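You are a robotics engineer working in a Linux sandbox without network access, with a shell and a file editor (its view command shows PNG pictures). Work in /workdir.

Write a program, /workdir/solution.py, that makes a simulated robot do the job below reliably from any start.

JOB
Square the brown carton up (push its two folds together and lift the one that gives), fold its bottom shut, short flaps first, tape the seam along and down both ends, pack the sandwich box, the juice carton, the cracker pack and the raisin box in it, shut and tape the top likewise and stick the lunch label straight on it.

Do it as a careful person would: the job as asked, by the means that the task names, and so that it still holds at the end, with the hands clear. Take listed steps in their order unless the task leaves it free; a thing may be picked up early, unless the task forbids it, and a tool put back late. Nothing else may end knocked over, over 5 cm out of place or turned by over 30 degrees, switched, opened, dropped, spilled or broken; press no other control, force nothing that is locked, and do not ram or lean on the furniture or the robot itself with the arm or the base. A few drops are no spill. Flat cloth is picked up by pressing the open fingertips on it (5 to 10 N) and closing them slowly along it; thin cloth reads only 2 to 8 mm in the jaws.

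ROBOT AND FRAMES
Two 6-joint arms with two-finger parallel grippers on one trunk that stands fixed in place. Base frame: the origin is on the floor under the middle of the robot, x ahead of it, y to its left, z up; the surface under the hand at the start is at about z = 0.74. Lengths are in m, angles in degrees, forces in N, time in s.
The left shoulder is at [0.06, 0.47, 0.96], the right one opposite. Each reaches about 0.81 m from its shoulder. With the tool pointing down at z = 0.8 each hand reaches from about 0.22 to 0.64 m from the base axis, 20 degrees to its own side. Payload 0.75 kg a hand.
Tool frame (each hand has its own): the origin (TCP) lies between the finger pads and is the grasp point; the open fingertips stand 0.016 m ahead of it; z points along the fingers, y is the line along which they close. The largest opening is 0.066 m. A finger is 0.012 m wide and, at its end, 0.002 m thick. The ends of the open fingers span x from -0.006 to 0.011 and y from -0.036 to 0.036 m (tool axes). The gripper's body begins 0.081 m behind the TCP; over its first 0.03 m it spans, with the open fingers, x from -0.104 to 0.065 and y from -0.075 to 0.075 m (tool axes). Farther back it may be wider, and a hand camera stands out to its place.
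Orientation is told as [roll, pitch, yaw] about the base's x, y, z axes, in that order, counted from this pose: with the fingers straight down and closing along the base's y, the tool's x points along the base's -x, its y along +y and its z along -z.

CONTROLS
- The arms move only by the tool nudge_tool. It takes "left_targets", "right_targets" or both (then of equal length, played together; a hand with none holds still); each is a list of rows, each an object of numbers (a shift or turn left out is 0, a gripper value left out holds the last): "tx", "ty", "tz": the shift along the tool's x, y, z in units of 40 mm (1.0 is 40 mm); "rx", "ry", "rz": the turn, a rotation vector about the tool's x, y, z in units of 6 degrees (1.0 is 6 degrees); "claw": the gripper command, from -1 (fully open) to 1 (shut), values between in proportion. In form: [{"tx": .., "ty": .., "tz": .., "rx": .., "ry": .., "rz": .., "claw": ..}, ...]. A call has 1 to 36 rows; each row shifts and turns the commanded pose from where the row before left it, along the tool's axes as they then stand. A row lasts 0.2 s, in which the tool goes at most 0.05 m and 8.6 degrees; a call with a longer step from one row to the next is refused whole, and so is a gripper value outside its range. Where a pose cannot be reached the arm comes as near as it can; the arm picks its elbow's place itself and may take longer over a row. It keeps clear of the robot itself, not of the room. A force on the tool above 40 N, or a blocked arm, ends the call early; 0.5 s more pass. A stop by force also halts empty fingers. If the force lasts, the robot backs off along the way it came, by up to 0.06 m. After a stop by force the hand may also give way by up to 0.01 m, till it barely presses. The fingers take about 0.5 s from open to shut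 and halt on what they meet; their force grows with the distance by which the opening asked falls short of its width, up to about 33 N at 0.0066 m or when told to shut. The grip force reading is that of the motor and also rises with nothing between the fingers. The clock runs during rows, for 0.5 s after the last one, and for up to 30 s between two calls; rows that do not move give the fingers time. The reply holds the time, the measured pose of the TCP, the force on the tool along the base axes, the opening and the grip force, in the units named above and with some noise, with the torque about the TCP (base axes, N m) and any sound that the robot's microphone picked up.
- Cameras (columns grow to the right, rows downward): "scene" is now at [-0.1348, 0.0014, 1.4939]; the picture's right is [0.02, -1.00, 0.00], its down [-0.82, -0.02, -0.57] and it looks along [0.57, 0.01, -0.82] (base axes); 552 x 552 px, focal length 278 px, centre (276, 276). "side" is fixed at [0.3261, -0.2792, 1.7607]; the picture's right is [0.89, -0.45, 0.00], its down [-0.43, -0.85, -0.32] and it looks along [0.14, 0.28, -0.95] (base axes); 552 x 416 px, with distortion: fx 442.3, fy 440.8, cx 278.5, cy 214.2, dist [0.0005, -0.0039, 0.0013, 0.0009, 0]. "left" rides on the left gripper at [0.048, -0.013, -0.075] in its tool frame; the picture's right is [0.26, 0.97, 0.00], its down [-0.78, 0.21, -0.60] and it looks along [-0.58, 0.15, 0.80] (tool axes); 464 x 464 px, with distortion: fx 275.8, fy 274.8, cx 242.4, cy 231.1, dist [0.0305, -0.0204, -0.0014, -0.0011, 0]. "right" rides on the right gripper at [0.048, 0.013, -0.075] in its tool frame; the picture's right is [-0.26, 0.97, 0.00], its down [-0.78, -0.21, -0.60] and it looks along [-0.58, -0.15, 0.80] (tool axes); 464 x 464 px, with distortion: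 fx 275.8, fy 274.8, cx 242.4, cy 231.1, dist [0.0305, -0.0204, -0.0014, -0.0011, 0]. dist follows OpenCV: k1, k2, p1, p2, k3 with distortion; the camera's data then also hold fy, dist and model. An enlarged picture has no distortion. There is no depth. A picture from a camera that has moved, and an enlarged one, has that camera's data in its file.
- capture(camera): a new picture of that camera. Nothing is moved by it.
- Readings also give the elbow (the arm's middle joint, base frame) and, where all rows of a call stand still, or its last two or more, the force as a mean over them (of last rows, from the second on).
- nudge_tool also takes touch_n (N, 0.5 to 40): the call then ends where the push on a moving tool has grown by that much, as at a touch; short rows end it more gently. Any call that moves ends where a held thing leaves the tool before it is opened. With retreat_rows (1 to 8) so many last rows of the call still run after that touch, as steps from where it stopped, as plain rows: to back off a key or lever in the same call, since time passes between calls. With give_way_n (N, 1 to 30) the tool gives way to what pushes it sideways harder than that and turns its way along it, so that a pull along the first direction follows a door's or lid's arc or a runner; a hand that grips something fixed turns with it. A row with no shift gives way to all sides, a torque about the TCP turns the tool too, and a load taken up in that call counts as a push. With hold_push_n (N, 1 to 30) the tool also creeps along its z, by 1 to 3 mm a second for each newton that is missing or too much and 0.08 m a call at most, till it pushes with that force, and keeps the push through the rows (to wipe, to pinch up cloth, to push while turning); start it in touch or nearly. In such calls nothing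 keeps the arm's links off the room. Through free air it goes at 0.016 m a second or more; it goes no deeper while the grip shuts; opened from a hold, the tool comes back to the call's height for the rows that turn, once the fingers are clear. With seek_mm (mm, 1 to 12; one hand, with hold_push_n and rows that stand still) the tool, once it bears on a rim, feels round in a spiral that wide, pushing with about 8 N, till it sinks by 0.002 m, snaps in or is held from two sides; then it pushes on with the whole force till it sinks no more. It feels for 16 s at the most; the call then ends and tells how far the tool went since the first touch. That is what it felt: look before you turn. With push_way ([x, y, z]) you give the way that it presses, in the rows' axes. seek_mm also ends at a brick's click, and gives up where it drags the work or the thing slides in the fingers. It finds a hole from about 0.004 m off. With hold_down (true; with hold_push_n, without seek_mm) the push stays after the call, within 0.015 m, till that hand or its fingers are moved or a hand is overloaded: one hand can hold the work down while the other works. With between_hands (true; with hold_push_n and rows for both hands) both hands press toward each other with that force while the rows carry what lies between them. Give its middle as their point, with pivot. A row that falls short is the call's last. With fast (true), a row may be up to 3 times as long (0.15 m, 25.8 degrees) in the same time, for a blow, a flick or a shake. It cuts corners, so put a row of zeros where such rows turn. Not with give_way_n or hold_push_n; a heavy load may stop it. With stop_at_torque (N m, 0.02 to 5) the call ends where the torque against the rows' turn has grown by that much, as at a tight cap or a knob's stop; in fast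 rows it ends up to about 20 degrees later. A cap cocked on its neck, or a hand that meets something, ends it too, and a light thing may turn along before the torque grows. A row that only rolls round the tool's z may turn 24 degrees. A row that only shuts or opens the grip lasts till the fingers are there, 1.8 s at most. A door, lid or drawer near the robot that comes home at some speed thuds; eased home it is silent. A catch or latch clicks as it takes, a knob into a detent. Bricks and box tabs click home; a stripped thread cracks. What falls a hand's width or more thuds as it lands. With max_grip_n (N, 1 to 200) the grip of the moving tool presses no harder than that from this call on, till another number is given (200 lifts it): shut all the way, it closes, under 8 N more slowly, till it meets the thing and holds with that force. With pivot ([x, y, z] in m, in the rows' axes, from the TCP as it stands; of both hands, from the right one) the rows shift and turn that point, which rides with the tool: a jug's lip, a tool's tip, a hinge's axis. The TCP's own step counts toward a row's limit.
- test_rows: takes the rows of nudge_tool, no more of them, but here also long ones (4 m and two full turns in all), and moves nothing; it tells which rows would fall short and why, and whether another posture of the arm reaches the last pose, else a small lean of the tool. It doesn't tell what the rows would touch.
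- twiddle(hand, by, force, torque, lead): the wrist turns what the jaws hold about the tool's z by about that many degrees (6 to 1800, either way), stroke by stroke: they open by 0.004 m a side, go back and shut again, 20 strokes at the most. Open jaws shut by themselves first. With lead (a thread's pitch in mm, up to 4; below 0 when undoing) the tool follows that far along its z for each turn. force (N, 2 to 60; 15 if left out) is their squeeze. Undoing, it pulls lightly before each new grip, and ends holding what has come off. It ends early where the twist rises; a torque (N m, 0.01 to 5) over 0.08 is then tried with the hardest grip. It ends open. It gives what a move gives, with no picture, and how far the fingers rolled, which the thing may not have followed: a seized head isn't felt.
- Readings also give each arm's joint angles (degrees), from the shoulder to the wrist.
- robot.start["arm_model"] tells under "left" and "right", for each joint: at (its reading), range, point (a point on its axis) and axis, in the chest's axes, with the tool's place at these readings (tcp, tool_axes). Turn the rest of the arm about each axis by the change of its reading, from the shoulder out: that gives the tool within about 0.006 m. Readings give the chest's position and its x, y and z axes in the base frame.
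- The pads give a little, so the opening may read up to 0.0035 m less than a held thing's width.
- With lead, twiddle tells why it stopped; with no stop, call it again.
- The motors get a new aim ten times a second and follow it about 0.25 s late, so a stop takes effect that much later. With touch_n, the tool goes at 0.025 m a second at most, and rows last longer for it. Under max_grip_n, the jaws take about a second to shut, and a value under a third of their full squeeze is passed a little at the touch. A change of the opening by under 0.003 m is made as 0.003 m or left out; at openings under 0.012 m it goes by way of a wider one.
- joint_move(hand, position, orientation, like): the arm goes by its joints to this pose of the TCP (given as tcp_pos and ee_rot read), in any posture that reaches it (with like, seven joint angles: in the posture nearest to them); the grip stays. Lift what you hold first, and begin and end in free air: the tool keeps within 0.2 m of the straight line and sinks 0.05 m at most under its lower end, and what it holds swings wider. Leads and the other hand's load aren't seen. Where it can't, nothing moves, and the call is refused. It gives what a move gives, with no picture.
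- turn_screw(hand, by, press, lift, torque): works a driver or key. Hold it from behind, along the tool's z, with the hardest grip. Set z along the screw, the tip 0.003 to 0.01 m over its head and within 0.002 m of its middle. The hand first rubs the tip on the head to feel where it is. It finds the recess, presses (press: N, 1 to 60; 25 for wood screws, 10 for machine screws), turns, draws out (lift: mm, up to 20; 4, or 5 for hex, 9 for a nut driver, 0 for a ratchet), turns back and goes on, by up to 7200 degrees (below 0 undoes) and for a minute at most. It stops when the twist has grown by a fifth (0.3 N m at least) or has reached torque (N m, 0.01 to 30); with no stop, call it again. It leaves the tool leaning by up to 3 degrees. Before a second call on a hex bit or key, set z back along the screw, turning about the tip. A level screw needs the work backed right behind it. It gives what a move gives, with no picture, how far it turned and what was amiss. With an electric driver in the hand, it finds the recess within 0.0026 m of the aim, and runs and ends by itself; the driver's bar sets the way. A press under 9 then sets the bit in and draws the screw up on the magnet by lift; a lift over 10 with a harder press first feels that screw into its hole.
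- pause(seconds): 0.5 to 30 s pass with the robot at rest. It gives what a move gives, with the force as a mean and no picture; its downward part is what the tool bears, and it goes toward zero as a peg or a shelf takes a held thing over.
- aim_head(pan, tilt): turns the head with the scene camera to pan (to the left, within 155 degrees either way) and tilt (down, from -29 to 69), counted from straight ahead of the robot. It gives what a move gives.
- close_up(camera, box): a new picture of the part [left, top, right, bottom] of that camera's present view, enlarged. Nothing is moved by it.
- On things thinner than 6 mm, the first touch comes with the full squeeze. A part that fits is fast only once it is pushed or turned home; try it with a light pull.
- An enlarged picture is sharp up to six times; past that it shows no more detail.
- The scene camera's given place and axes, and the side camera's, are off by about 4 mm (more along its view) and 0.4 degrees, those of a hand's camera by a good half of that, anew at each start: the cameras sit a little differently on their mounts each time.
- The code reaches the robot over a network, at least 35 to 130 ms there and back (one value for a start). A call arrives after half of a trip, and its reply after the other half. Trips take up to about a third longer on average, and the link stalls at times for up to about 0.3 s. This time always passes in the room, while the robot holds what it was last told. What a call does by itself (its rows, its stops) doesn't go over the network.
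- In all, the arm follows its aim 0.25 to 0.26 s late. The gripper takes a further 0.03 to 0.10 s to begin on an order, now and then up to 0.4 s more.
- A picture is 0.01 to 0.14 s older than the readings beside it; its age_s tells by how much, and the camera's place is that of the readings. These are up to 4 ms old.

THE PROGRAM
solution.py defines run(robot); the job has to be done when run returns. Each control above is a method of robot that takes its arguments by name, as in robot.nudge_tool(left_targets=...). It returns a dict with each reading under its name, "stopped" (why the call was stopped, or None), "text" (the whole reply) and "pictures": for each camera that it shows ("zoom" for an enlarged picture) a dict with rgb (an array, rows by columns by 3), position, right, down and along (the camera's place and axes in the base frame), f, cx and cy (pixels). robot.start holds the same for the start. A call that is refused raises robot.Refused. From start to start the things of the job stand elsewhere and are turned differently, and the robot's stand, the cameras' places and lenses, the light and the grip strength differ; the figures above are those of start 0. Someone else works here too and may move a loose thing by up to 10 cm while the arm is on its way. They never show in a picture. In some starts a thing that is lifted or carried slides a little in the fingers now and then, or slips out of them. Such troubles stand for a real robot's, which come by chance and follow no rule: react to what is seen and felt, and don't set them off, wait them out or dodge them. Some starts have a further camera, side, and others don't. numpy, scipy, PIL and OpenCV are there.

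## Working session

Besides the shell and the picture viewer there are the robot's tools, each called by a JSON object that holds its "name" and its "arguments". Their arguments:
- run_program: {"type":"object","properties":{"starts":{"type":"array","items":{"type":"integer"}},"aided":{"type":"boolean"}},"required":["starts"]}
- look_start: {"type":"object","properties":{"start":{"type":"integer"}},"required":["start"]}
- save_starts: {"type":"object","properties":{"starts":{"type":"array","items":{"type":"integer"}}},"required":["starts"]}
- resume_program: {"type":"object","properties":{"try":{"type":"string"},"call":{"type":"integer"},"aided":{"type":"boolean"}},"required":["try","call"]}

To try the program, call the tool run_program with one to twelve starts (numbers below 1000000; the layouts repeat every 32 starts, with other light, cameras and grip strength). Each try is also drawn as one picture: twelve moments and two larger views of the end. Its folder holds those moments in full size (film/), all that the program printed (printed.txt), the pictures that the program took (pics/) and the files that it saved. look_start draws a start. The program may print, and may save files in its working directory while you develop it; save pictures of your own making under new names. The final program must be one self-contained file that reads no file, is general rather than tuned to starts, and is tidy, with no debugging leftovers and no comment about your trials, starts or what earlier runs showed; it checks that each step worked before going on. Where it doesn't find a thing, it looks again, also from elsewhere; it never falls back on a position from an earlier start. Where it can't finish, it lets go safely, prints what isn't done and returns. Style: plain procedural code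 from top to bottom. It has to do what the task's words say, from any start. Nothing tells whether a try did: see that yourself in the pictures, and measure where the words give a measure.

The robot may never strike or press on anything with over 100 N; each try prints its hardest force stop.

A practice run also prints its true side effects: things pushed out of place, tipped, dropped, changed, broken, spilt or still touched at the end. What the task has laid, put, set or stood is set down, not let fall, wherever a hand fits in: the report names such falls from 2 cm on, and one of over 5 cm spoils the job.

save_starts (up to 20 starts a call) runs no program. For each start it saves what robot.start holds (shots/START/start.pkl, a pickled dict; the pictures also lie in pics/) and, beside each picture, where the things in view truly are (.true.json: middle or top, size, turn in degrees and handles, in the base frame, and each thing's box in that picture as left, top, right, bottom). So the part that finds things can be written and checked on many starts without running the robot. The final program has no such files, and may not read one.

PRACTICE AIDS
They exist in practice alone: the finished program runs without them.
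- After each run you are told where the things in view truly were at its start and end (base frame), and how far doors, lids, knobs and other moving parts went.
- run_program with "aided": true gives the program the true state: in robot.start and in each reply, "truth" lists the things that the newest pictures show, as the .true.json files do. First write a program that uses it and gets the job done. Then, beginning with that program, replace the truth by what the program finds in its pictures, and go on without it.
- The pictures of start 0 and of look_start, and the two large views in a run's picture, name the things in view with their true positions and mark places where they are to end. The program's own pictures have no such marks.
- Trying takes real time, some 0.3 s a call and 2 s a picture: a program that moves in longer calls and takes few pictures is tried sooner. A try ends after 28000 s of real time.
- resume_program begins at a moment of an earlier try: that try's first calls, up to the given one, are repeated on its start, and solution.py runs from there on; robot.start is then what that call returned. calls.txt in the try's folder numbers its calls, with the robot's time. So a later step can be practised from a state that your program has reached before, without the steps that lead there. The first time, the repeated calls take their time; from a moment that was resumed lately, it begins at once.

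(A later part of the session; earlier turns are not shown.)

View /workdir/v/a.png

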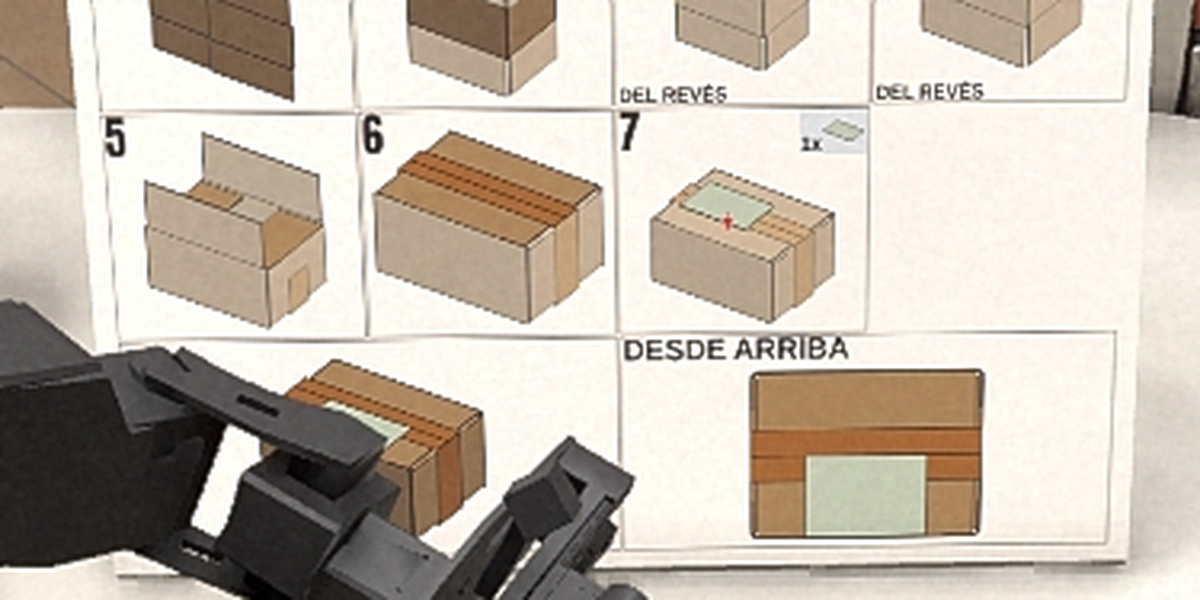

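```bash
cd /workdir && ls && wc -l src/*.py *.py
```

```text
__pycache__
cal1.pkl
cal1.py
cal2.py
cal3.py
cal4.py
ck
ck_a.pkl
defl.py
dev.py
dry.py
exp.py
exp_flaps.py
exp_head.py
exp_long.py
exp_pinch.py
exp_tape.py
give.py
give2.py
gripview.py
kin.py
lay.py
lg.sh
lib0.py
lib1.py
mk.sh
mont.py
pics
pk.py
rec.py
runs
shots
solution.py
src
start0
v
vis0.py
zz.sh
   450 src/00_base.py
   210 src/10_vision.py
   111 src/20_flat.py
   142 src/50_shut.py
    19 cal1.py
    36 cal2.py
    27 cal3.py
    14 cal4.py
     8 defl.py
    63 dev.py
    22 dry.py
    86 exp.py
    62 exp_flaps.py
    76 exp_head.py
    46 exp_long.py
    33 exp_pinch.py
    63 exp_tape.py
    24 give.py
    23 give2.py
    14 gripview.py
    26 kin.py
    25 lay.py
    58 lib0.py
   108 lib1.py
    17 mont.py
    23 pk.py
     6 rec.py
  1062 solution.py
    69 vis0.py
  2923 total
```

```bash
cd /workdir && cat src/00_base.py
```

```text
"""Square up, tape, pack, shut and label a lunch carton with two arms."""
import cv2
import numpy as np
from scipy.ndimage import map_coordinates
from scipy.spatial.transform import Rotation

X, Y, Z = np.eye(3)
TABLE = 0.74
HANDS = ("left", "right")
SIDE = {"left": -1, "right": 1}
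S = {}  # what the program knows: readings, commands, calibration


class Trouble(Exception):
    """A step cannot be done."""


# ---------------------------------------------------------------- geometry

def sind(a):
    return np.sin(np.radians(a))


def cosd(a):
    return np.cos(np.radians(a))


def atand(y, x):
    return np.degrees(np.arctan2(y, x))


def wrap(a, period=360):
    return (a + period / 2) % period - period / 2


def norm(v):
    return float(np.linalg.norm(v))


def unit(v):
    return np.asarray(v, float) / norm(v)


def vec(*v):
    return np.array(v, float)


def rx(a):
    c, s = cosd(a), sind(a)
    return np.array([[1, 0, 0], [0, c, -s], [0, s, c]])


def ry(a):
    c, s = cosd(a), sind(a)
    return np.array([[c, 0, s], [0, 1, 0], [-s, 0, c]])


def rz(a):
    c, s = cosd(a), sind(a)
    return np.array([[c, -s, 0], [s, c, 0], [0, 0, 1]])


def turn(rotvec):
    return Rotation.from_rotvec(rotvec, degrees=True).as_matrix()


def rotvec(R):
    return Rotation.from_matrix(R).as_rotvec(degrees=True)


def heading(azimuth, tilt=90):
    """A direction at this azimuth, tilted this far from straight down."""
    return vec(cosd(azimuth) * sind(tilt), sind(azimuth) * sind(tilt), -cosd(tilt))


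def axes(z, x=None, y=None):
    """Tool axes with the fingers along z, and x or y as near as can be to the given one."""
    z = unit(z)
    if y is not None:
        x = np.cross(y, z)
    x = unit(x - z * np.dot(x, z))
    return np.column_stack([x, np.cross(z, x), z])


def tip_at(point, R):
    """The tool pose that has the fingertips at this point."""
    return point - 0.016 * R[:, 2], R


def blend(a, b, t):
    return a[0] + (b[0] - a[0]) * t, a[1] @ turn(rotvec(a[1].T @ b[1]) * t)


def compose(a, b):
    return a[0] + a[1] @ b[0], a[1] @ b[1]


def inverse(a):
    return -a[1].T @ a[0], a[1].T


def shifted(pose, by):
    return pose[0] + by, pose[1]


# -------------------------------------------------------------- kinematics

DOWN = np.diag([-1.0, 1.0, -1.0])
Q_LOW = vec(-175, -104, 2, -175, -105, -175)
Q_HIGH = vec(175, 70, 178, 175, 126, 175)
UPPER_ARM = vec(0.05955, 0, 0.3)
FOREARM, HAND = 0.3, 0.1997
SAG = vec(0, 0.11, 0.09, 0.5, 0.2, 0.5)  # degrees per N m of the arm's own weight
GIVE = vec(0.76, 0.22, 0.24, 0.65, 0.2, 5.5)  # degrees per N m from outside
FRICTION = vec(0.08, 0.66, 0.4, 0.14, 0.18, 0.12)  # degrees by which a moving joint trails


def shoulder(hand):
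    return vec(0.06, -0.47 * SIDE[hand], 0.96)


def bearing(hand, point):
    d = point - shoulder(hand)
    return atand(d[1], d[0])


def links(hand, q):
    """The joints' axes and places, and the tool's pose."""
    s = SIDE[hand]
    waist = rz(s * q[0])
    upper = waist @ ry(q[1])
    fore = upper @ ry(q[2])
    fork = fore @ rz(s * q[3])
    R = fork @ ry(q[4]) @ rz(s * q[5])
    top = shoulder(hand)
    elbow = top + upper @ UPPER_ARM
    wrist = elbow + FOREARM * fore[:, 2]
    axis = np.array([s * Z, waist[:, 1], waist[:, 1], s * fore[:, 2], fork[:, 1], s * R[:, 2]])
    return axis, np.array([top, top, elbow, wrist, wrist, wrist]), (wrist + HAND * R[:, 2], R)


def forward(hand, q):
    return links(hand, q)[2]


def arm_angles(hand, wrist):
    """The first three joint angles that put the wrist here, or as near as the arm reaches."""
    d, upper = wrist - shoulder(hand), norm(UPPER_ARM)
    c = np.clip((d @ d - upper ** 2 - FOREARM ** 2) / (2 * upper * FOREARM), -1, 1)
    bend, crook = np.degrees(np.arccos(c)), atand(UPPER_ARM[0], UPPER_ARM[2])
    lift = atand(np.hypot(d[0], d[1]), d[2]) - atand(FOREARM * sind(bend), upper + FOREARM * c) - crook
    return vec(SIDE[hand] * atand(d[1], d[0]), lift, bend + crook)


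def postures(hand, pose, margin=0.0):
    """The sets of joint angles that reach this pose."""
    s, wrist = SIDE[hand], pose[0] - HAND * pose[1][:, 2]
    if norm(wrist - shoulder(hand)) > norm(UPPER_ARM) + FOREARM:
        return []
    arm = arm_angles(hand, wrist)
    M = (rz(s * arm[0]) @ ry(arm[1] + arm[2])).T @ pose[1]
    pitch = np.degrees(np.arccos(np.clip(M[2, 2], -1, 1)))
    both = [vec(*arm, s * atand(f * M[1, 2], f * M[0, 2]), f * pitch, s * atand(f * M[2, 1], -f * M[2, 0])) for f in (1, -1)]
    return [q for q in both if np.all(q > Q_LOW + margin) and np.all(q < Q_HIGH - margin)]


def nearest_posture(hand, pose, like):
    found = postures(hand, pose)
    if not found:
        raise Trouble(f"the {hand} hand cannot reach {np.round(pose[0], 3)}")
    return min(found, key=lambda q: np.abs(q - like).sum())


def ease(hand, poses):
    """The posture from which the arm best follows these poses, and how many degrees it has to spare."""
    best = (None, -90)
    for first in postures(hand, poses[0]):
        way = [first]
        for pose in poses[1:]:
            way += sorted(postures(hand, pose), key=lambda q: np.abs(q - way[-1]).sum())[:1]
        if len(way) == len(poses):
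            way = np.array(way)
            jump = np.abs(np.diff(way, axis=0)).max(initial=0)
            spare = min((way - Q_LOW).min(), (Q_HIGH - way).min(), np.abs(way[:, 4]).min() - 10, way[:, 2].min() - 20, 70 - jump)
            best = max(best, (first, min(spare, 25) - np.abs(way[:, [3, 5]]).mean() / 20), key=lambda b: b[1])
    return best


def droop(hand, q):
    """How far the joints give way under the arm's weight and its load."""
    axis, at, (p, R) = links(hand, q)
    top, elbow, wrist = at[1], at[2], at[3]
    masses = [(1, 0.8, top + 0.75 * (elbow - top)), (2, 1.11, elbow + 0.49 * (wrist - elbow)),
              (4, 0.53, wrist + 0.058 * R[:, 2]), (5, 0.59, wrist + R @ vec(-0.024, 0, 0.112))]
    torque = np.zeros(6)
    for last, mass, centre in masses:
        torque[:last + 1] += (np.cross(centre - at, -9.81 * mass * Z) * axis).sum(1)[:last + 1]
    mass, centre = S["load"][hand]
    outside = np.cross(p + R @ centre - at, -9.81 * mass * Z) - np.cross(p + R @ S["point"][hand] - at, S["push"][hand])
    return SAG * torque + GIVE * (outside * axis).sum(1)


# ------------------------------------------------------------------ motion

def call(name, **arguments):
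    reply = getattr(S["robot"], name)(**arguments)
    if "left_tcp_pos" in reply:
        S["reading"] = reply
    return reply


def read_joints(hand):
    return np.delete(S["reading"][hand + "_joint angles"], 2)


def read_pose(hand):
    r = S["reading"]
    return np.array(r[hand + "_tcp_pos"]), Rotation.from_euler("xyz", r[hand + "_ee_rot"], degrees=True).as_matrix() @ DOWN


def corrected(hand, q, pose, offset):
    """A pose as read, put right by the offsets of the joints."""
    return compose(compose(forward(hand, q + offset), inverse(forward(hand, q))), pose)


def pose_of(hand):
    """Where the tool truly is."""
    return corrected(hand, read_joints(hand), read_pose(hand), S["offset"][hand])


def aim_of(hand):
    """Where the tool was last meant to be."""
    return forward(hand, S["aim"][hand])


def width_of(hand):
    return S["reading"][hand + "_gripper_width"]


def force_on(hand):
    return np.array(S["reading"][hand + "_ft_force"])


def begin(robot):
    S.update(robot=robot, reading=robot.start, aim={}, sent={}, lean={}, load={}, offset={}, mount={}, trim={},
             push={}, point={}, order={}, lost={}, things={}, held={}, head=np.zeros(6), view=None)
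    for hand in HANDS:
        S["offset"][hand], S["mount"][hand], S["trim"][hand] = np.zeros(6), np.zeros(6), np.zeros(6)
        S["load"][hand], S["point"][hand] = (0.0, np.zeros(3)), 0.016 * Z
        take_stock(hand)


def take_stock(hand):
    """Start afresh from where the arm has come to rest."""
    S["aim"][hand] = read_joints(hand) + S["offset"][hand]
    S["sent"][hand], S["lean"][hand], S["push"][hand] = read_pose(hand), np.zeros(6), np.zeros(3)
    S["order"][hand], S["lost"][hand] = read_joints(hand), True


def command_for(hand, q):
    """The joint command that brings the arm truly to q, against sag and friction."""
    order = q - S["offset"][hand] - droop(hand, q) + S["trim"][hand]
    S["lean"][hand] = np.clip(S["lean"][hand] + (order - S["order"][hand]) / 0.15, -1, 1)
    S["aim"][hand], S["order"][hand] = q, order
    return np.clip(order + FRICTION * S["lean"][hand], Q_LOW + 0.2, Q_HIGH - 0.2)


def swing(hand, q):
    """Go by the joints; this also tells the arm its command anew after a stop."""
    order = command_for(hand, q)
    p, R = forward(hand, order)
    angles = Rotation.from_matrix(R @ DOWN).as_euler("xyz", degrees=True)
    reply = call("joint_move", hand=hand, position=p.tolist(), orientation=angles.tolist(),
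                 like=np.insert(order, 2, 0).tolist())
    S["sent"][hand], S["lost"][hand] = (p, R), False
    if reply["stopped"]:
        raise stop(reply["stopped"])


def stop(why):
    for hand in HANDS:
        take_stock(hand)
    return Trouble("a hand was stopped: " + why[:90])


def wake(hand):
    if S["lost"][hand]:
        swing(hand, S["aim"][hand])


def row_count(a, b, speed, spin):
    return int(np.ceil(max(norm(b[0] - a[0]) / speed, norm(rotvec(a[1].T @ b[1])) / spin) / 0.2 - 1e-6))


def move(left=None, right=None, speed=0.12, spin=32, rest=0, grip=None, push=None, least=1, **options):
    """Take one hand or both through these poses on straight lines, pushing with the given forces."""
    ways = {h: [w] if isinstance(w, tuple) else list(w) for h, w in zip(HANDS, (left, right)) if w is not None}
    for h in ways:
        wake(h)
    steps = {h: [] for h in ways}
    last = {h: aim_of(h) for h in ways}
    for goals in zip(*ways.values()):
        n = max([least] + [row_count(last[h], g, speed, spin) for h, g in zip(ways, goals)])
        for h, g in zip(ways, goals):
            steps[h] += [blend(last[h], g, (k + 1) / n) for k in range(n)]
            last[h] = g
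    joints, orders = {}, {}
    for h in ways:
        joints[h] = [S["aim"][h]]
        for pose in steps[h]:
            joints[h].append(nearest_posture(h, pose, joints[h][-1]))
    for h in ways:
        orders[h] = []
        pushes = np.linspace(S["push"][h], (push or {}).get(h, S["push"][h]), len(joints[h]))
        for q, S["push"][h] in zip(joints[h][1:], pushes[1:]):
            orders[h].append(forward(h, command_for(h, q)))
        orders[h] += orders[h][-1:] * rest
    play(orders, grip or {}, options)


def play(orders, grip, options):
    lines = {h: [S["sent"][h]] for h in orders}
    for goals in zip(*orders.values()):
        n = max([1] + [row_count(lines[h][-1], g, 0.24, 42) for h, g in zip(orders, goals)])
        for h, g in zip(orders, goals):
            lines[h] += [blend(lines[h][-1], g, (k + 1) / n) for k in range(n)]
    total = len(next(iter(lines.values()))) - 1
    for first in range(0, total, 36):
        parts = {h: line[first:first + 37] for h, line in lines.items()}
        targets = {h + "_targets": [as_row(a, b, grip.get(h)) for a, b in zip(part, part[1:])] for h, part in parts.items()}
        reply = call("nudge_tool", **targets, **options)
        if reply["stopped"] or "out of reach" in reply["text"]:
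            raise stop(reply["stopped"] or "out of reach")
        for h, part in parts.items():
            S["sent"][h] = part[-1]


def as_row(a, b, opening):
    step = np.r_[a[1].T @ (b[0] - a[0]) / 0.04, rotvec(a[1].T @ b[1]) / 6]
    row = dict(zip(("tx", "ty", "tz", "rx", "ry", "rz"), step.tolist()))
    if opening is not None:
        row["claw"] = float(np.clip(1 - 2 * opening / 0.066, -1, 1))
    return row


def go(hand, way, grip=None, push=None, **options):
    move(**{hand: way}, grip=None if grip is None else {hand: grip}, push=None if push is None else {hand: push}, **options)


def step(hand, by, **options):
    go(hand, shifted(aim_of(hand), by), **options)


def jaws(hand, opening, rows=3, **options):
    """Open or shut the fingers to this width; returns the width they have come to."""
    call("nudge_tool", **{hand + "_targets": [as_row(S["sent"][hand], S["sent"][hand], opening)] * rows}, **options)
    return width_of(hand)



# ------------------------------------------------------ ways through free air

CORNERS = np.array([[i, j, k] for i in (0, 1) for j in (0, 1) for k in (0, 1)], float)
GRIPPER = np.array([(x, s * y, z) for s in (-1, 1) for x, y, z in (
    (0, 0, 16), (0, 36, 16), (20, 50, -35), (-20, 50, -35), (20, 76, -74), (-20, 76, -74), (20, 76, -98), (-20, 76, -98),
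    (20, 38, -80), (65, 24, -70), (65, 24, -90), (-60, 22, -110), (-104, 22, -96), (-113, 22, -120), (35, 35, -150),
    (-35, 35, -150), (35, 35, -205), (-35, 35, -205))]) / 1000
FURNITURE = [((vec(0, 0, TABLE - 1), np.eye(3)), vec(2, 2, 1)), ((vec(-0.795, 0, -0.18), np.eye(3)), vec(1, 2, 1))]
HOME = {h: vec(0.22, -0.42 * SIDE[h], 1.24) for h in HANDS}  # a place for the wrist that is clear of everything


def placed(pose, points):
    return pose[0] + points @ pose[1].T


def gap_to(points, boxes):
    """The least distance of the points from these boxes, each given by its pose and half sides."""
    least = 1.0
    for (p, R), half in boxes:
        out = np.abs((points - p) @ R) - half
        least = min(least, (np.linalg.norm(np.maximum(out, 0), axis=1) + np.minimum(out.max(1), 0)).min())
    return least


def clearance(hand, q):
    _, at, pose = links(hand, q)
    forearm = np.linspace(at[2], at[3], 5) - 0.035 * Z
    points = np.vstack([placed(pose, GRIPPER), placed(pose, S["held"].get(hand, GRIPPER[:1])), forearm])
    return gap_to(points, FURNITURE + list(S["things"].values()))


def wrist_of(hand, q):
    return links(hand, q)[1][3]


def leg(hand, a, b):
    """Postures on the way from a to b, the wrist on a straight line and its joints turning evenly."""
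    first, last = wrist_of(hand, a), wrist_of(hand, b)
    count = int(max(np.abs(b - a).max() / 7, norm(last - first) / 0.035)) + 1
    return [np.r_[arm_angles(hand, first + (last - first) * t), (a + (b - a) * t)[3:]] for t in np.arange(1, count + 1) / count]


def route(hand, start, end):
    """The shortest chain of legs that keeps clear of the things, by way of raised postures where needed."""
    stops = [start, end]
    for q in (start, end):
        out = [wrist_of(hand, q) - shoulder(hand) + up * Z for up in (0.06, 0.12, 0.2)]
        wrists = [shoulder(hand) + d * min(1, 0.53 / norm(d)) for d in out] + [HOME[hand]]
        stops += [np.r_[arm_angles(hand, w), q[3:]] for w in wrists]
    gaps = [clearance(hand, q) for q in stops]
    queue, done = [(0, 0, [])], set()
    while True:
        queue.sort(key=lambda entry: entry[0])
        cost, at, legs = queue.pop(0)
        if at == 1:
            return legs
        if at in done:
            continue
        done.add(at)
        for to in set(range(len(stops))) - done:
            way = leg(hand, stops[at], stops[to])
            need = min(0.03, gaps[at] - 0.003 if at == 0 else 1, gaps[to] - 0.003 if to == 1 else 1)
            lack = max(0, need - min(clearance(hand, q) for q in way))
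            queue.append((cost + len(way) + 2 + 10000 * lack, to, legs + way))


def travel(hand, end, grip=None):
    """Go through free air to this posture; the wrist is flipped only at home."""
    wake(hand)
    start = S["aim"][hand]
    S["push"][hand] = np.zeros(3)
    if start[4] * end[4] < 0:
        home = arm_angles(hand, HOME[hand])
        travel(hand, np.r_[home, start[3:]], grip)
        start = np.r_[home, end[3:]]
        swing(hand, start)
    play({hand: [forward(hand, command_for(hand, q)) for q in route(hand, start, end)]}, {hand: grip}, {})


def approach(hand, poses, grip=None):
    """Travel to the first of these poses, in the posture from which the arm best follows the rest."""
    q, spare = ease(hand, poses)
    if q is None:
        raise Trouble(f"the {hand} hand cannot reach {np.round(poses[-1][0], 3)}")
    travel(hand, q, grip)


def park(*hands, grip=None):
    for hand in hands:
        travel(hand, np.r_[arm_angles(hand, HOME[hand]), 0, 100, 0], grip)
```

```bash
cd /workdir && cat src/10_vision.py src/20_flat.py
```

```text
# ----------------------------------------------------------------- cameras

LENS = vec(0.048, 0, -0.075)  # about where a hand's camera sits in its tool frame


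def project(cam, points):
    d = np.asarray(points, float) - cam["position"]
    depth = np.maximum(d @ cam["along"], 0.01)
    x, y = d @ cam["right"] / depth, d @ cam["down"] / depth
    if cam.get("dist") is not None:
        k1, k2, p1, p2, _ = cam["dist"]
        r = np.minimum(x * x + y * y, 1.5)
        gain = 1 + k1 * r + k2 * r * r
        x, y = x * gain + 2 * p1 * x * y + p2 * (r + 2 * x * x), y * gain + p1 * (r + 2 * y * y) + 2 * p2 * x * y
    return np.stack([cam["cx"] + cam["f"] * x, cam["cy"] + cam.get("fy", cam["f"]) * y], -1)


def ray(cam, pixels):
    pixels = np.asarray(pixels, float)
    x = x0 = (pixels[..., 0] - cam["cx"]) / cam["f"]
    y = y0 = (pixels[..., 1] - cam["cy"]) / cam.get("fy", cam["f"])
    if cam.get("dist") is not None:
        k1, k2, p1, p2, _ = cam["dist"]
        for _ in range(3):
            r = x * x + y * y
            gain = 1 + k1 * r + k2 * r * r
            x, y = (x0 - 2 * p1 * x * y - p2 * (r + 2 * x * x)) / gain, (y0 - p1 * (r + 2 * y * y) - 2 * p2 * x * y) / gain
    return np.multiply.outer(x, cam["right"]) + np.multiply.outer(y, cam["down"]) + cam["along"]


def on_level(cam, pixels, z):
    d = ray(cam, pixels)
    return cam["position"] + d * ((z - cam["position"][2]) / d[..., 2])[..., None]


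def carried(cam, by):
    """The camera, moved by a rigid motion."""
    turned = {k: by[1] @ cam[k] for k in ("right", "down", "along")}
    return dict(cam, position=by[0] + by[1] @ cam["position"], **turned)


def remounted(cam, error):
    """The camera, shifted and turned in its own axes."""
    A = np.column_stack([cam["right"], cam["down"], cam["along"]])
    R = turn(A @ error[3:])
    return carried(cam, (cam["position"] - R @ cam["position"] + A @ error[:3], R))


def hand_camera(raw, offset, mount):
    hand, q = raw["hand"], raw["joints"]
    return remounted(carried(raw, compose(forward(hand, q + offset), inverse(forward(hand, q)))), mount)


def raw_hand_picture(hand):
    picture = call("capture", camera=hand)["pictures"][hand]
    return dict(picture, hand=hand, joints=read_joints(hand))


def hand_picture(hand):
    return hand_camera(raw_hand_picture(hand), S["offset"][hand], S["mount"][hand])


def aim_head(pan, tilt):
    call("aim_head", pan=pan, tilt=tilt)
    S["view"] = call("capture", camera="scene")["pictures"]["scene"]


def raw_head_picture(point, radius):
    view = S["view"]
    half = int(np.clip(radius * view["f"] / ((point - view["position"]) @ view["along"]), 20, 270))
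    u, v = np.clip(project(view, point), half, np.array(view["rgb"].shape[1::-1]) - half).astype(int).tolist()
    return call("close_up", camera="scene", box=[u - half, v - half, u + half, v + half])["pictures"]["zoom"]


def head_picture(point, radius):
    """An enlarged picture from the head of what lies round this point."""
    return remounted(raw_head_picture(point, radius), S["head"])


def shades(cam):
    """Per pixel: how far red outweighs blue, how far it outweighs green, and the brightness."""
    if "shades" not in cam:
        f = cv2.GaussianBlur(cam["rgb"].astype(np.float32), (0, 0), 0.7)
        total = f.sum(2) + 12
        cam["shades"] = (f[..., 0] - f[..., 2]) / total, (f[..., 0] - f[..., 1]) / total, total / 3
    return cam["shades"]


def slab(origin, a, b, c):
    return origin + CORNERS @ np.array([a, b, c])


def cover(cam, solids):
    """The pixels that these convex solids take up."""
    mask = np.zeros(cam["rgb"].shape[:2], np.uint8)
    for solid in solids:
        hull = cv2.convexHull(np.clip(np.round((project(cam, solid) - 0.5) * 8), -3e4, 3e4).astype(np.int32))
        cv2.fillConvexPoly(mask, hull, 1, shift=3)
    return mask > 0


def grown(mask, by):
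    kernel = cv2.getStructuringElement(cv2.MORPH_ELLIPSE, (2 * abs(by) + 1,) * 2)
    return (cv2.dilate if by > 0 else cv2.erode)(mask.astype(np.uint8), kernel) > 0


def outline(cam, solids, spacing=5):
    """Points on the outline of the solids: a function that gives them in space, their pixels and their normals."""
    height, width = cam["rgb"].shape[:2]
    sides, owner, share, normals = [], [], [], []
    for k, corners in enumerate(project(cam, solids)):
        hull = cv2.convexHull(corners.astype(np.float32), returnPoints=False).ravel()
        a = corners[hull]
        d = np.roll(a, -1, 0) - a
        length = np.linalg.norm(d, axis=1) + 1e-9
        n = np.c_[d[:, 1], -d[:, 0]] / length[:, None]
        n *= np.sign(((a - corners.mean(0)) * n).sum(1))[:, None]
        sides.append((n, (a * n).sum(1)))
        for i, count in enumerate((np.minimum(length, 600) / spacing).astype(int)):
            owner += [(k, hull[i], hull[(i + 1) % len(hull)])] * count
            share += [(j + 0.5) / count for j in range(count)]
            normals += [n[i]] * count
    owner, share, normals = np.array(owner, int).reshape(-1, 3), np.array(share)[:, None], np.array(normals).reshape(-1, 2)

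    def in_space(s):
        return s[owner[:, 0], owner[:, 1]] * (1 - share) + s[owner[:, 0], owner[:, 2]] * share

    pixels = project(cam, in_space(solids))
    keep = (pixels.min(1) > 3) & (pixels[:, 0] < width - 3) & (pixels[:, 1] < height - 3)
    for k, (n, reach) in enumerate(sides):
        keep &= (((pixels + 0.4 * normals) @ n.T - reach).max(1) > 0) | (owner[:, 0] == k)
    owner, share = owner[keep], share[keep]
    return in_space, pixels[keep], normals[keep]


def edge_offsets(inside, usable, pixels, normals, reach):
    """How far along each normal `inside` turns negative, and whether it does so within reach."""
    s = np.arange(-reach - 3, reach + 3.01, 0.5)
    at = pixels[:, None] + normals[:, None] * s[None, :, None] - 0.5
    at = [at[..., 1], at[..., 0]]
    v = map_coordinates(inside, at, order=1, mode="nearest")
    ok = map_coordinates(usable.astype(np.float32), at, order=1) > 0.9
    here, there = v[:, 6:-7], v[:, 7:-6]
    edge = (here > 0) & (there <= 0) & (v[:, :-13] > 0) & (v[:, 13:] < 0) & ok[:, :-13] & ok[:, 13:] & ok[:, 6:-7]
    offset = s[6:-7] + 0.5 * here / np.maximum(here - there, 1e-6)
    best = np.arange(len(v)), np.where(edge, np.abs(offset), 1e3).argmin(1)
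    return offset[best], edge[best]


def fit_outlines(views, start, spread, reaches, mean=None):
    """Adjust numbers till model outlines lie on the edges seen.

    A view is (model, inside, usable, numbers): model(x) gives a camera and solids and depends on x[numbers].
    Returns the numbers and, per view, the share and the count of outline points that found their edge.
    """
    x, spread = np.array(start, float), np.array(spread, float)
    mean = x.copy() if mean is None else mean
    for reach in reaches:
        blocks = []
        for model, inside, usable, numbers in views:
            in_space, pixels, normals = outline(*model(x))
            offset, found = edge_offsets(inside, usable, pixels, normals, reach)
            slopes = np.zeros((len(pixels), len(x)))
            for i in numbers:
                cam, solids = model(x + np.eye(len(x))[i] * spread[i] / 100)
                slopes[:, i] = ((project(cam, in_space(solids)) - pixels) * normals).sum(1) * 100
            blocks.append((slopes[found], offset[found], usable[pixels[:, 1].astype(int), pixels[:, 0].astype(int)].sum()))
        J, r, d = np.vstack([b[0] for b in blocks]), np.concatenate([b[1] for b in blocks]), np.zeros(len(x))
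        for _ in range(8):
            w = 1 / (1 + ((r - J @ d) / max(0.8, reach / 6)) ** 2) ** 2 / 9
            d = np.linalg.solve(J.T @ (J * w[:, None]) + np.eye(len(x)), J.T @ (w * r) - (x - mean) / spread)
        x += d * spread
    hits = np.array([(np.abs(offset - slopes @ d) < 1.8).sum() for slopes, offset, _ in blocks])
    return x, hits / np.maximum([b[2] for b in blocks], 1), hits


def card_colour(cam, solids):
    """`inside` and `usable` for brown card, from the colours on and round the solids."""
    warm, red, light = shades(cam)
    body = cover(cam, solids)
    on = body & (light > 0.45 * np.percentile(light, 85))
    if on.sum() < 50:
        return np.full(warm.shape, -1, np.float32), np.zeros(warm.shape, bool)
    level = np.median(light[on])
    around = grown(body, 30) & ~body & (light > 0.9 * level)
    plain = np.percentile(warm[around], 30) if around.any() else 0.03
    card = max(np.median(warm[on]), plain + 0.05)
    return warm - (card + plain) / 2, (light > 0.4 * level) & (red < np.median(red[on]) + 0.09)


def plan_view(cam, centre, half, z, scale):
    """The picture redrawn from above for things at height z, and the place of each of its pixels."""
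    dy, dx = np.meshgrid(np.arange(half[1], -half[1], -scale), np.arange(half[0], -half[0], -scale))
    places = np.dstack([centre[0] + dx, centre[1] + dy, np.full_like(dx, z)])
    at = (project(cam, places) - 0.5).astype(np.float32)
    return {"rgb": cv2.remap(cam["rgb"], at[..., 0], at[..., 1], cv2.INTER_LINEAR)}, places


def blobs(mask, least):
    count, labels, stats, _ = cv2.connectedComponentsWithStats(mask.astype(np.uint8), connectivity=4)
    order = sorted(range(1, count), key=lambda k: -stats[k, cv2.CC_STAT_AREA])
    return [labels == k for k in order if stats[k, cv2.CC_STAT_AREA] >= least]


def bounding_box(points):
    """Middle, long side, short side and the long side's direction of the least rectangle round these places."""
    (x, y), (a, b), angle = cv2.minAreaRect((points[:, :2] * 1000).astype(np.float32))
    return vec(x, y, 0) / 1000, max(a, b) / 1000, min(a, b) / 1000, angle if a >= b else angle + 90


# ------------------------------------------- the flat carton and calibration

LONG, SHORT, HIGH, FLAP, CARD = 0.21, 0.15, 0.101, 0.077, 0.004
UPRIGHT = vec(0, 0, 90, 0, 90, 0)  # a posture with the forearm unrolled


def flat_solids(x, y, yaw):
    """The flat carton round its middle; yaw is the direction from its left fold to its right one."""
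    short, long, solids = vec(SHORT, 0, 0.0052), vec(LONG, 0, 0), []
    for start, along, half in ((vec(-0.18, 0, 0), long, 0.1275), (vec(0.03, 0, 0), short, 0.1235),
                               (vec(-0.18, 0, CARD), short, 0.1235), (vec(-0.03, 0, 0.0092), long, 0.1275)):
        solids.append(slab(start - HIGH / 2 * Y, along, HIGH * Y, CARD * Z))
        solids.append(slab(start + 0.003 * X - half * Y, along - 0.006 * X, 2 * half * Y, CARD * Z))
    return np.array(solids) @ rz(yaw).T + vec(x, y, TABLE)


def rough_flat_carton(cam):
    """The flat carton as the largest even brown rectangle on the table."""
    plan, places = plan_view(cam, vec(0.42, -0.03), (0.32, 0.42), TABLE + 0.01, 0.003)
    warm, red, light = shades(plan)
    bright = light > 0.75 * np.percentile(light, 90)
    table = np.percentile(warm[bright], 25)
    best = None
    for step_up in (0.04, 0.07, 0.1):
        brown = (warm > table + step_up) & (red < 0.72 * warm + 0.02) & (light > 0.5 * np.percentile(light, 90))
        brown = grown(grown(grown(brown, 2), -14), 12)
        for blob in blobs(brown, 3000)[:2]:
            middle, a, b, angle = bounding_box(places[blob])
            miss = abs(a - 0.357) + abs(b - 0.252)
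            if best is None or miss < best[0]:
                best = miss, vec(middle[0], middle[1], wrap(angle + 90, 180) - 90)
    return best[1] if best and best[0] < 0.14 else None


def find_flat_carton():
    for _ in range(3):
        raw = raw_head_picture(vec(0.42, -0.03, TABLE), 0.36)
        cam = remounted(raw, S["head"])
        guess = rough_flat_carton(cam)
        if guess is not None:
            view = (lambda x: (cam, flat_solids(*x)), *card_colour(cam, flat_solids(*guess)), range(3))
            x, share, _ = fit_outlines([view], guess, (0.03, 0.03, 10), (30, 20, 10, 5, 3))
            if share[0] > 0.3:
                return x, raw
        park(*HANDS)
    raise Trouble("the flat carton is not to be seen")


def calibration_poses(hand, middle):
    """Well-spread postures of the wrist from which the hand's camera has the whole carton in view."""
    s = SIDE[hand]
    sight = vec(-0.44, -0.19 * s, 0.88)
    options = []
    for azimuth in range(-180, 180, 30):
        for tilt in (15, 35, 50):
            way = heading(bearing(hand, middle) + azimuth, tilt)
            for roll in range(0, 360, 45):
                R = axes(way, x=Z + 0.01 * X) @ rz(roll) @ axes(sight, x=X).T
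                pose = (middle - 0.4 * way - R @ LENS, R)
                if 0.2 < pose[0][0] < 0.5 and pose[0][2] > 0.92 and s * pose[0][1] < 0.1 and R[2, 2] < 0.1:
                    options += [(q, pose) for q in postures(hand, pose, 8) if abs(q[3]) < 100 and abs(q[4]) > 20 and q[2] > 40]
    chosen = []
    for wish in ((0, 80, 0), (70, 60, 90), (40, -45, 60), (-20, 60, 140), (-70, 50, -30), (0, 45, -120)):
        chosen.append(min(options, key=lambda o: norm((o[0][3:] - wish) * (1, 1.3, 0.6))))
    return chosen


def calibrate():
    """Find the offsets of the joints and of the cameras by looking at the flat carton with all of them."""
    park(*HANDS)
    aim_head(0, 50)
    flat, raw = find_flat_carton()
    shots = {}
    for hand in HANDS + HANDS:
        if hand in shots:
            continue
        pictures = []
        for q, pose in calibration_poses(hand, vec(flat[0], flat[1], TABLE)):
            swing(hand, q)
            call("pause", seconds=0.5)
            pictures.append(raw_hand_picture(hand))
        park(hand)
        before, (flat, raw) = flat, find_flat_carton()
        if norm((flat - before) * (1, 1, 0.003)) < 0.004:
            shots[hand] = (flat, raw, pictures)
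    if len(shots) < 2:
        raise Trouble("the carton does not lie still")
    solve_calibration(shots)


def solve_calibration(shots):
    spread = np.r_[[0.004] * 3, [0.4] * 3, np.tile(np.r_[0.02, 0.02, 3, 1, 0.5, 0.5, 3, 1.5, 3, [0.0023] * 3, [0.25] * 3], 2)]
    start, views = np.zeros(36), []
    for k, (hand, (flat, raw, pictures)) in zip((6, 21), shots.items()):
        start[k:k + 3] = flat
        solids = flat_solids(*flat)
        views.append((lambda x, k=k, raw=raw: (remounted(raw, x[:6]), flat_solids(*x[k:k + 3])),
                      *card_colour(raw, solids), [*range(6), *range(k, k + 3)]))
        for p in pictures:
            views.append((lambda x, k=k, p=p: (hand_camera(p, x[k + 3:k + 9], x[k + 9:k + 15]), flat_solids(*x[k:k + 3])),
                          *card_colour(p, solids), range(k, k + 15)))
    x, share, _ = fit_outlines(views, start, spread, (40, 30, 18, 10, 5, 3, 3))
    if np.median(share) < 0.5:
        raise Trouble("the cameras do not agree about the carton")
    S["head"] = x[:6]
    for k, hand in zip((6, 21), shots):
        S["offset"][hand], S["mount"][hand] = x[k + 3:k + 9], x[k + 9:k + 15]
        S["aim"][hand] = S["aim"][hand] + S["offset"][hand]
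    note("calibrated", x[:6], x[6:21], x[21:], share)
```

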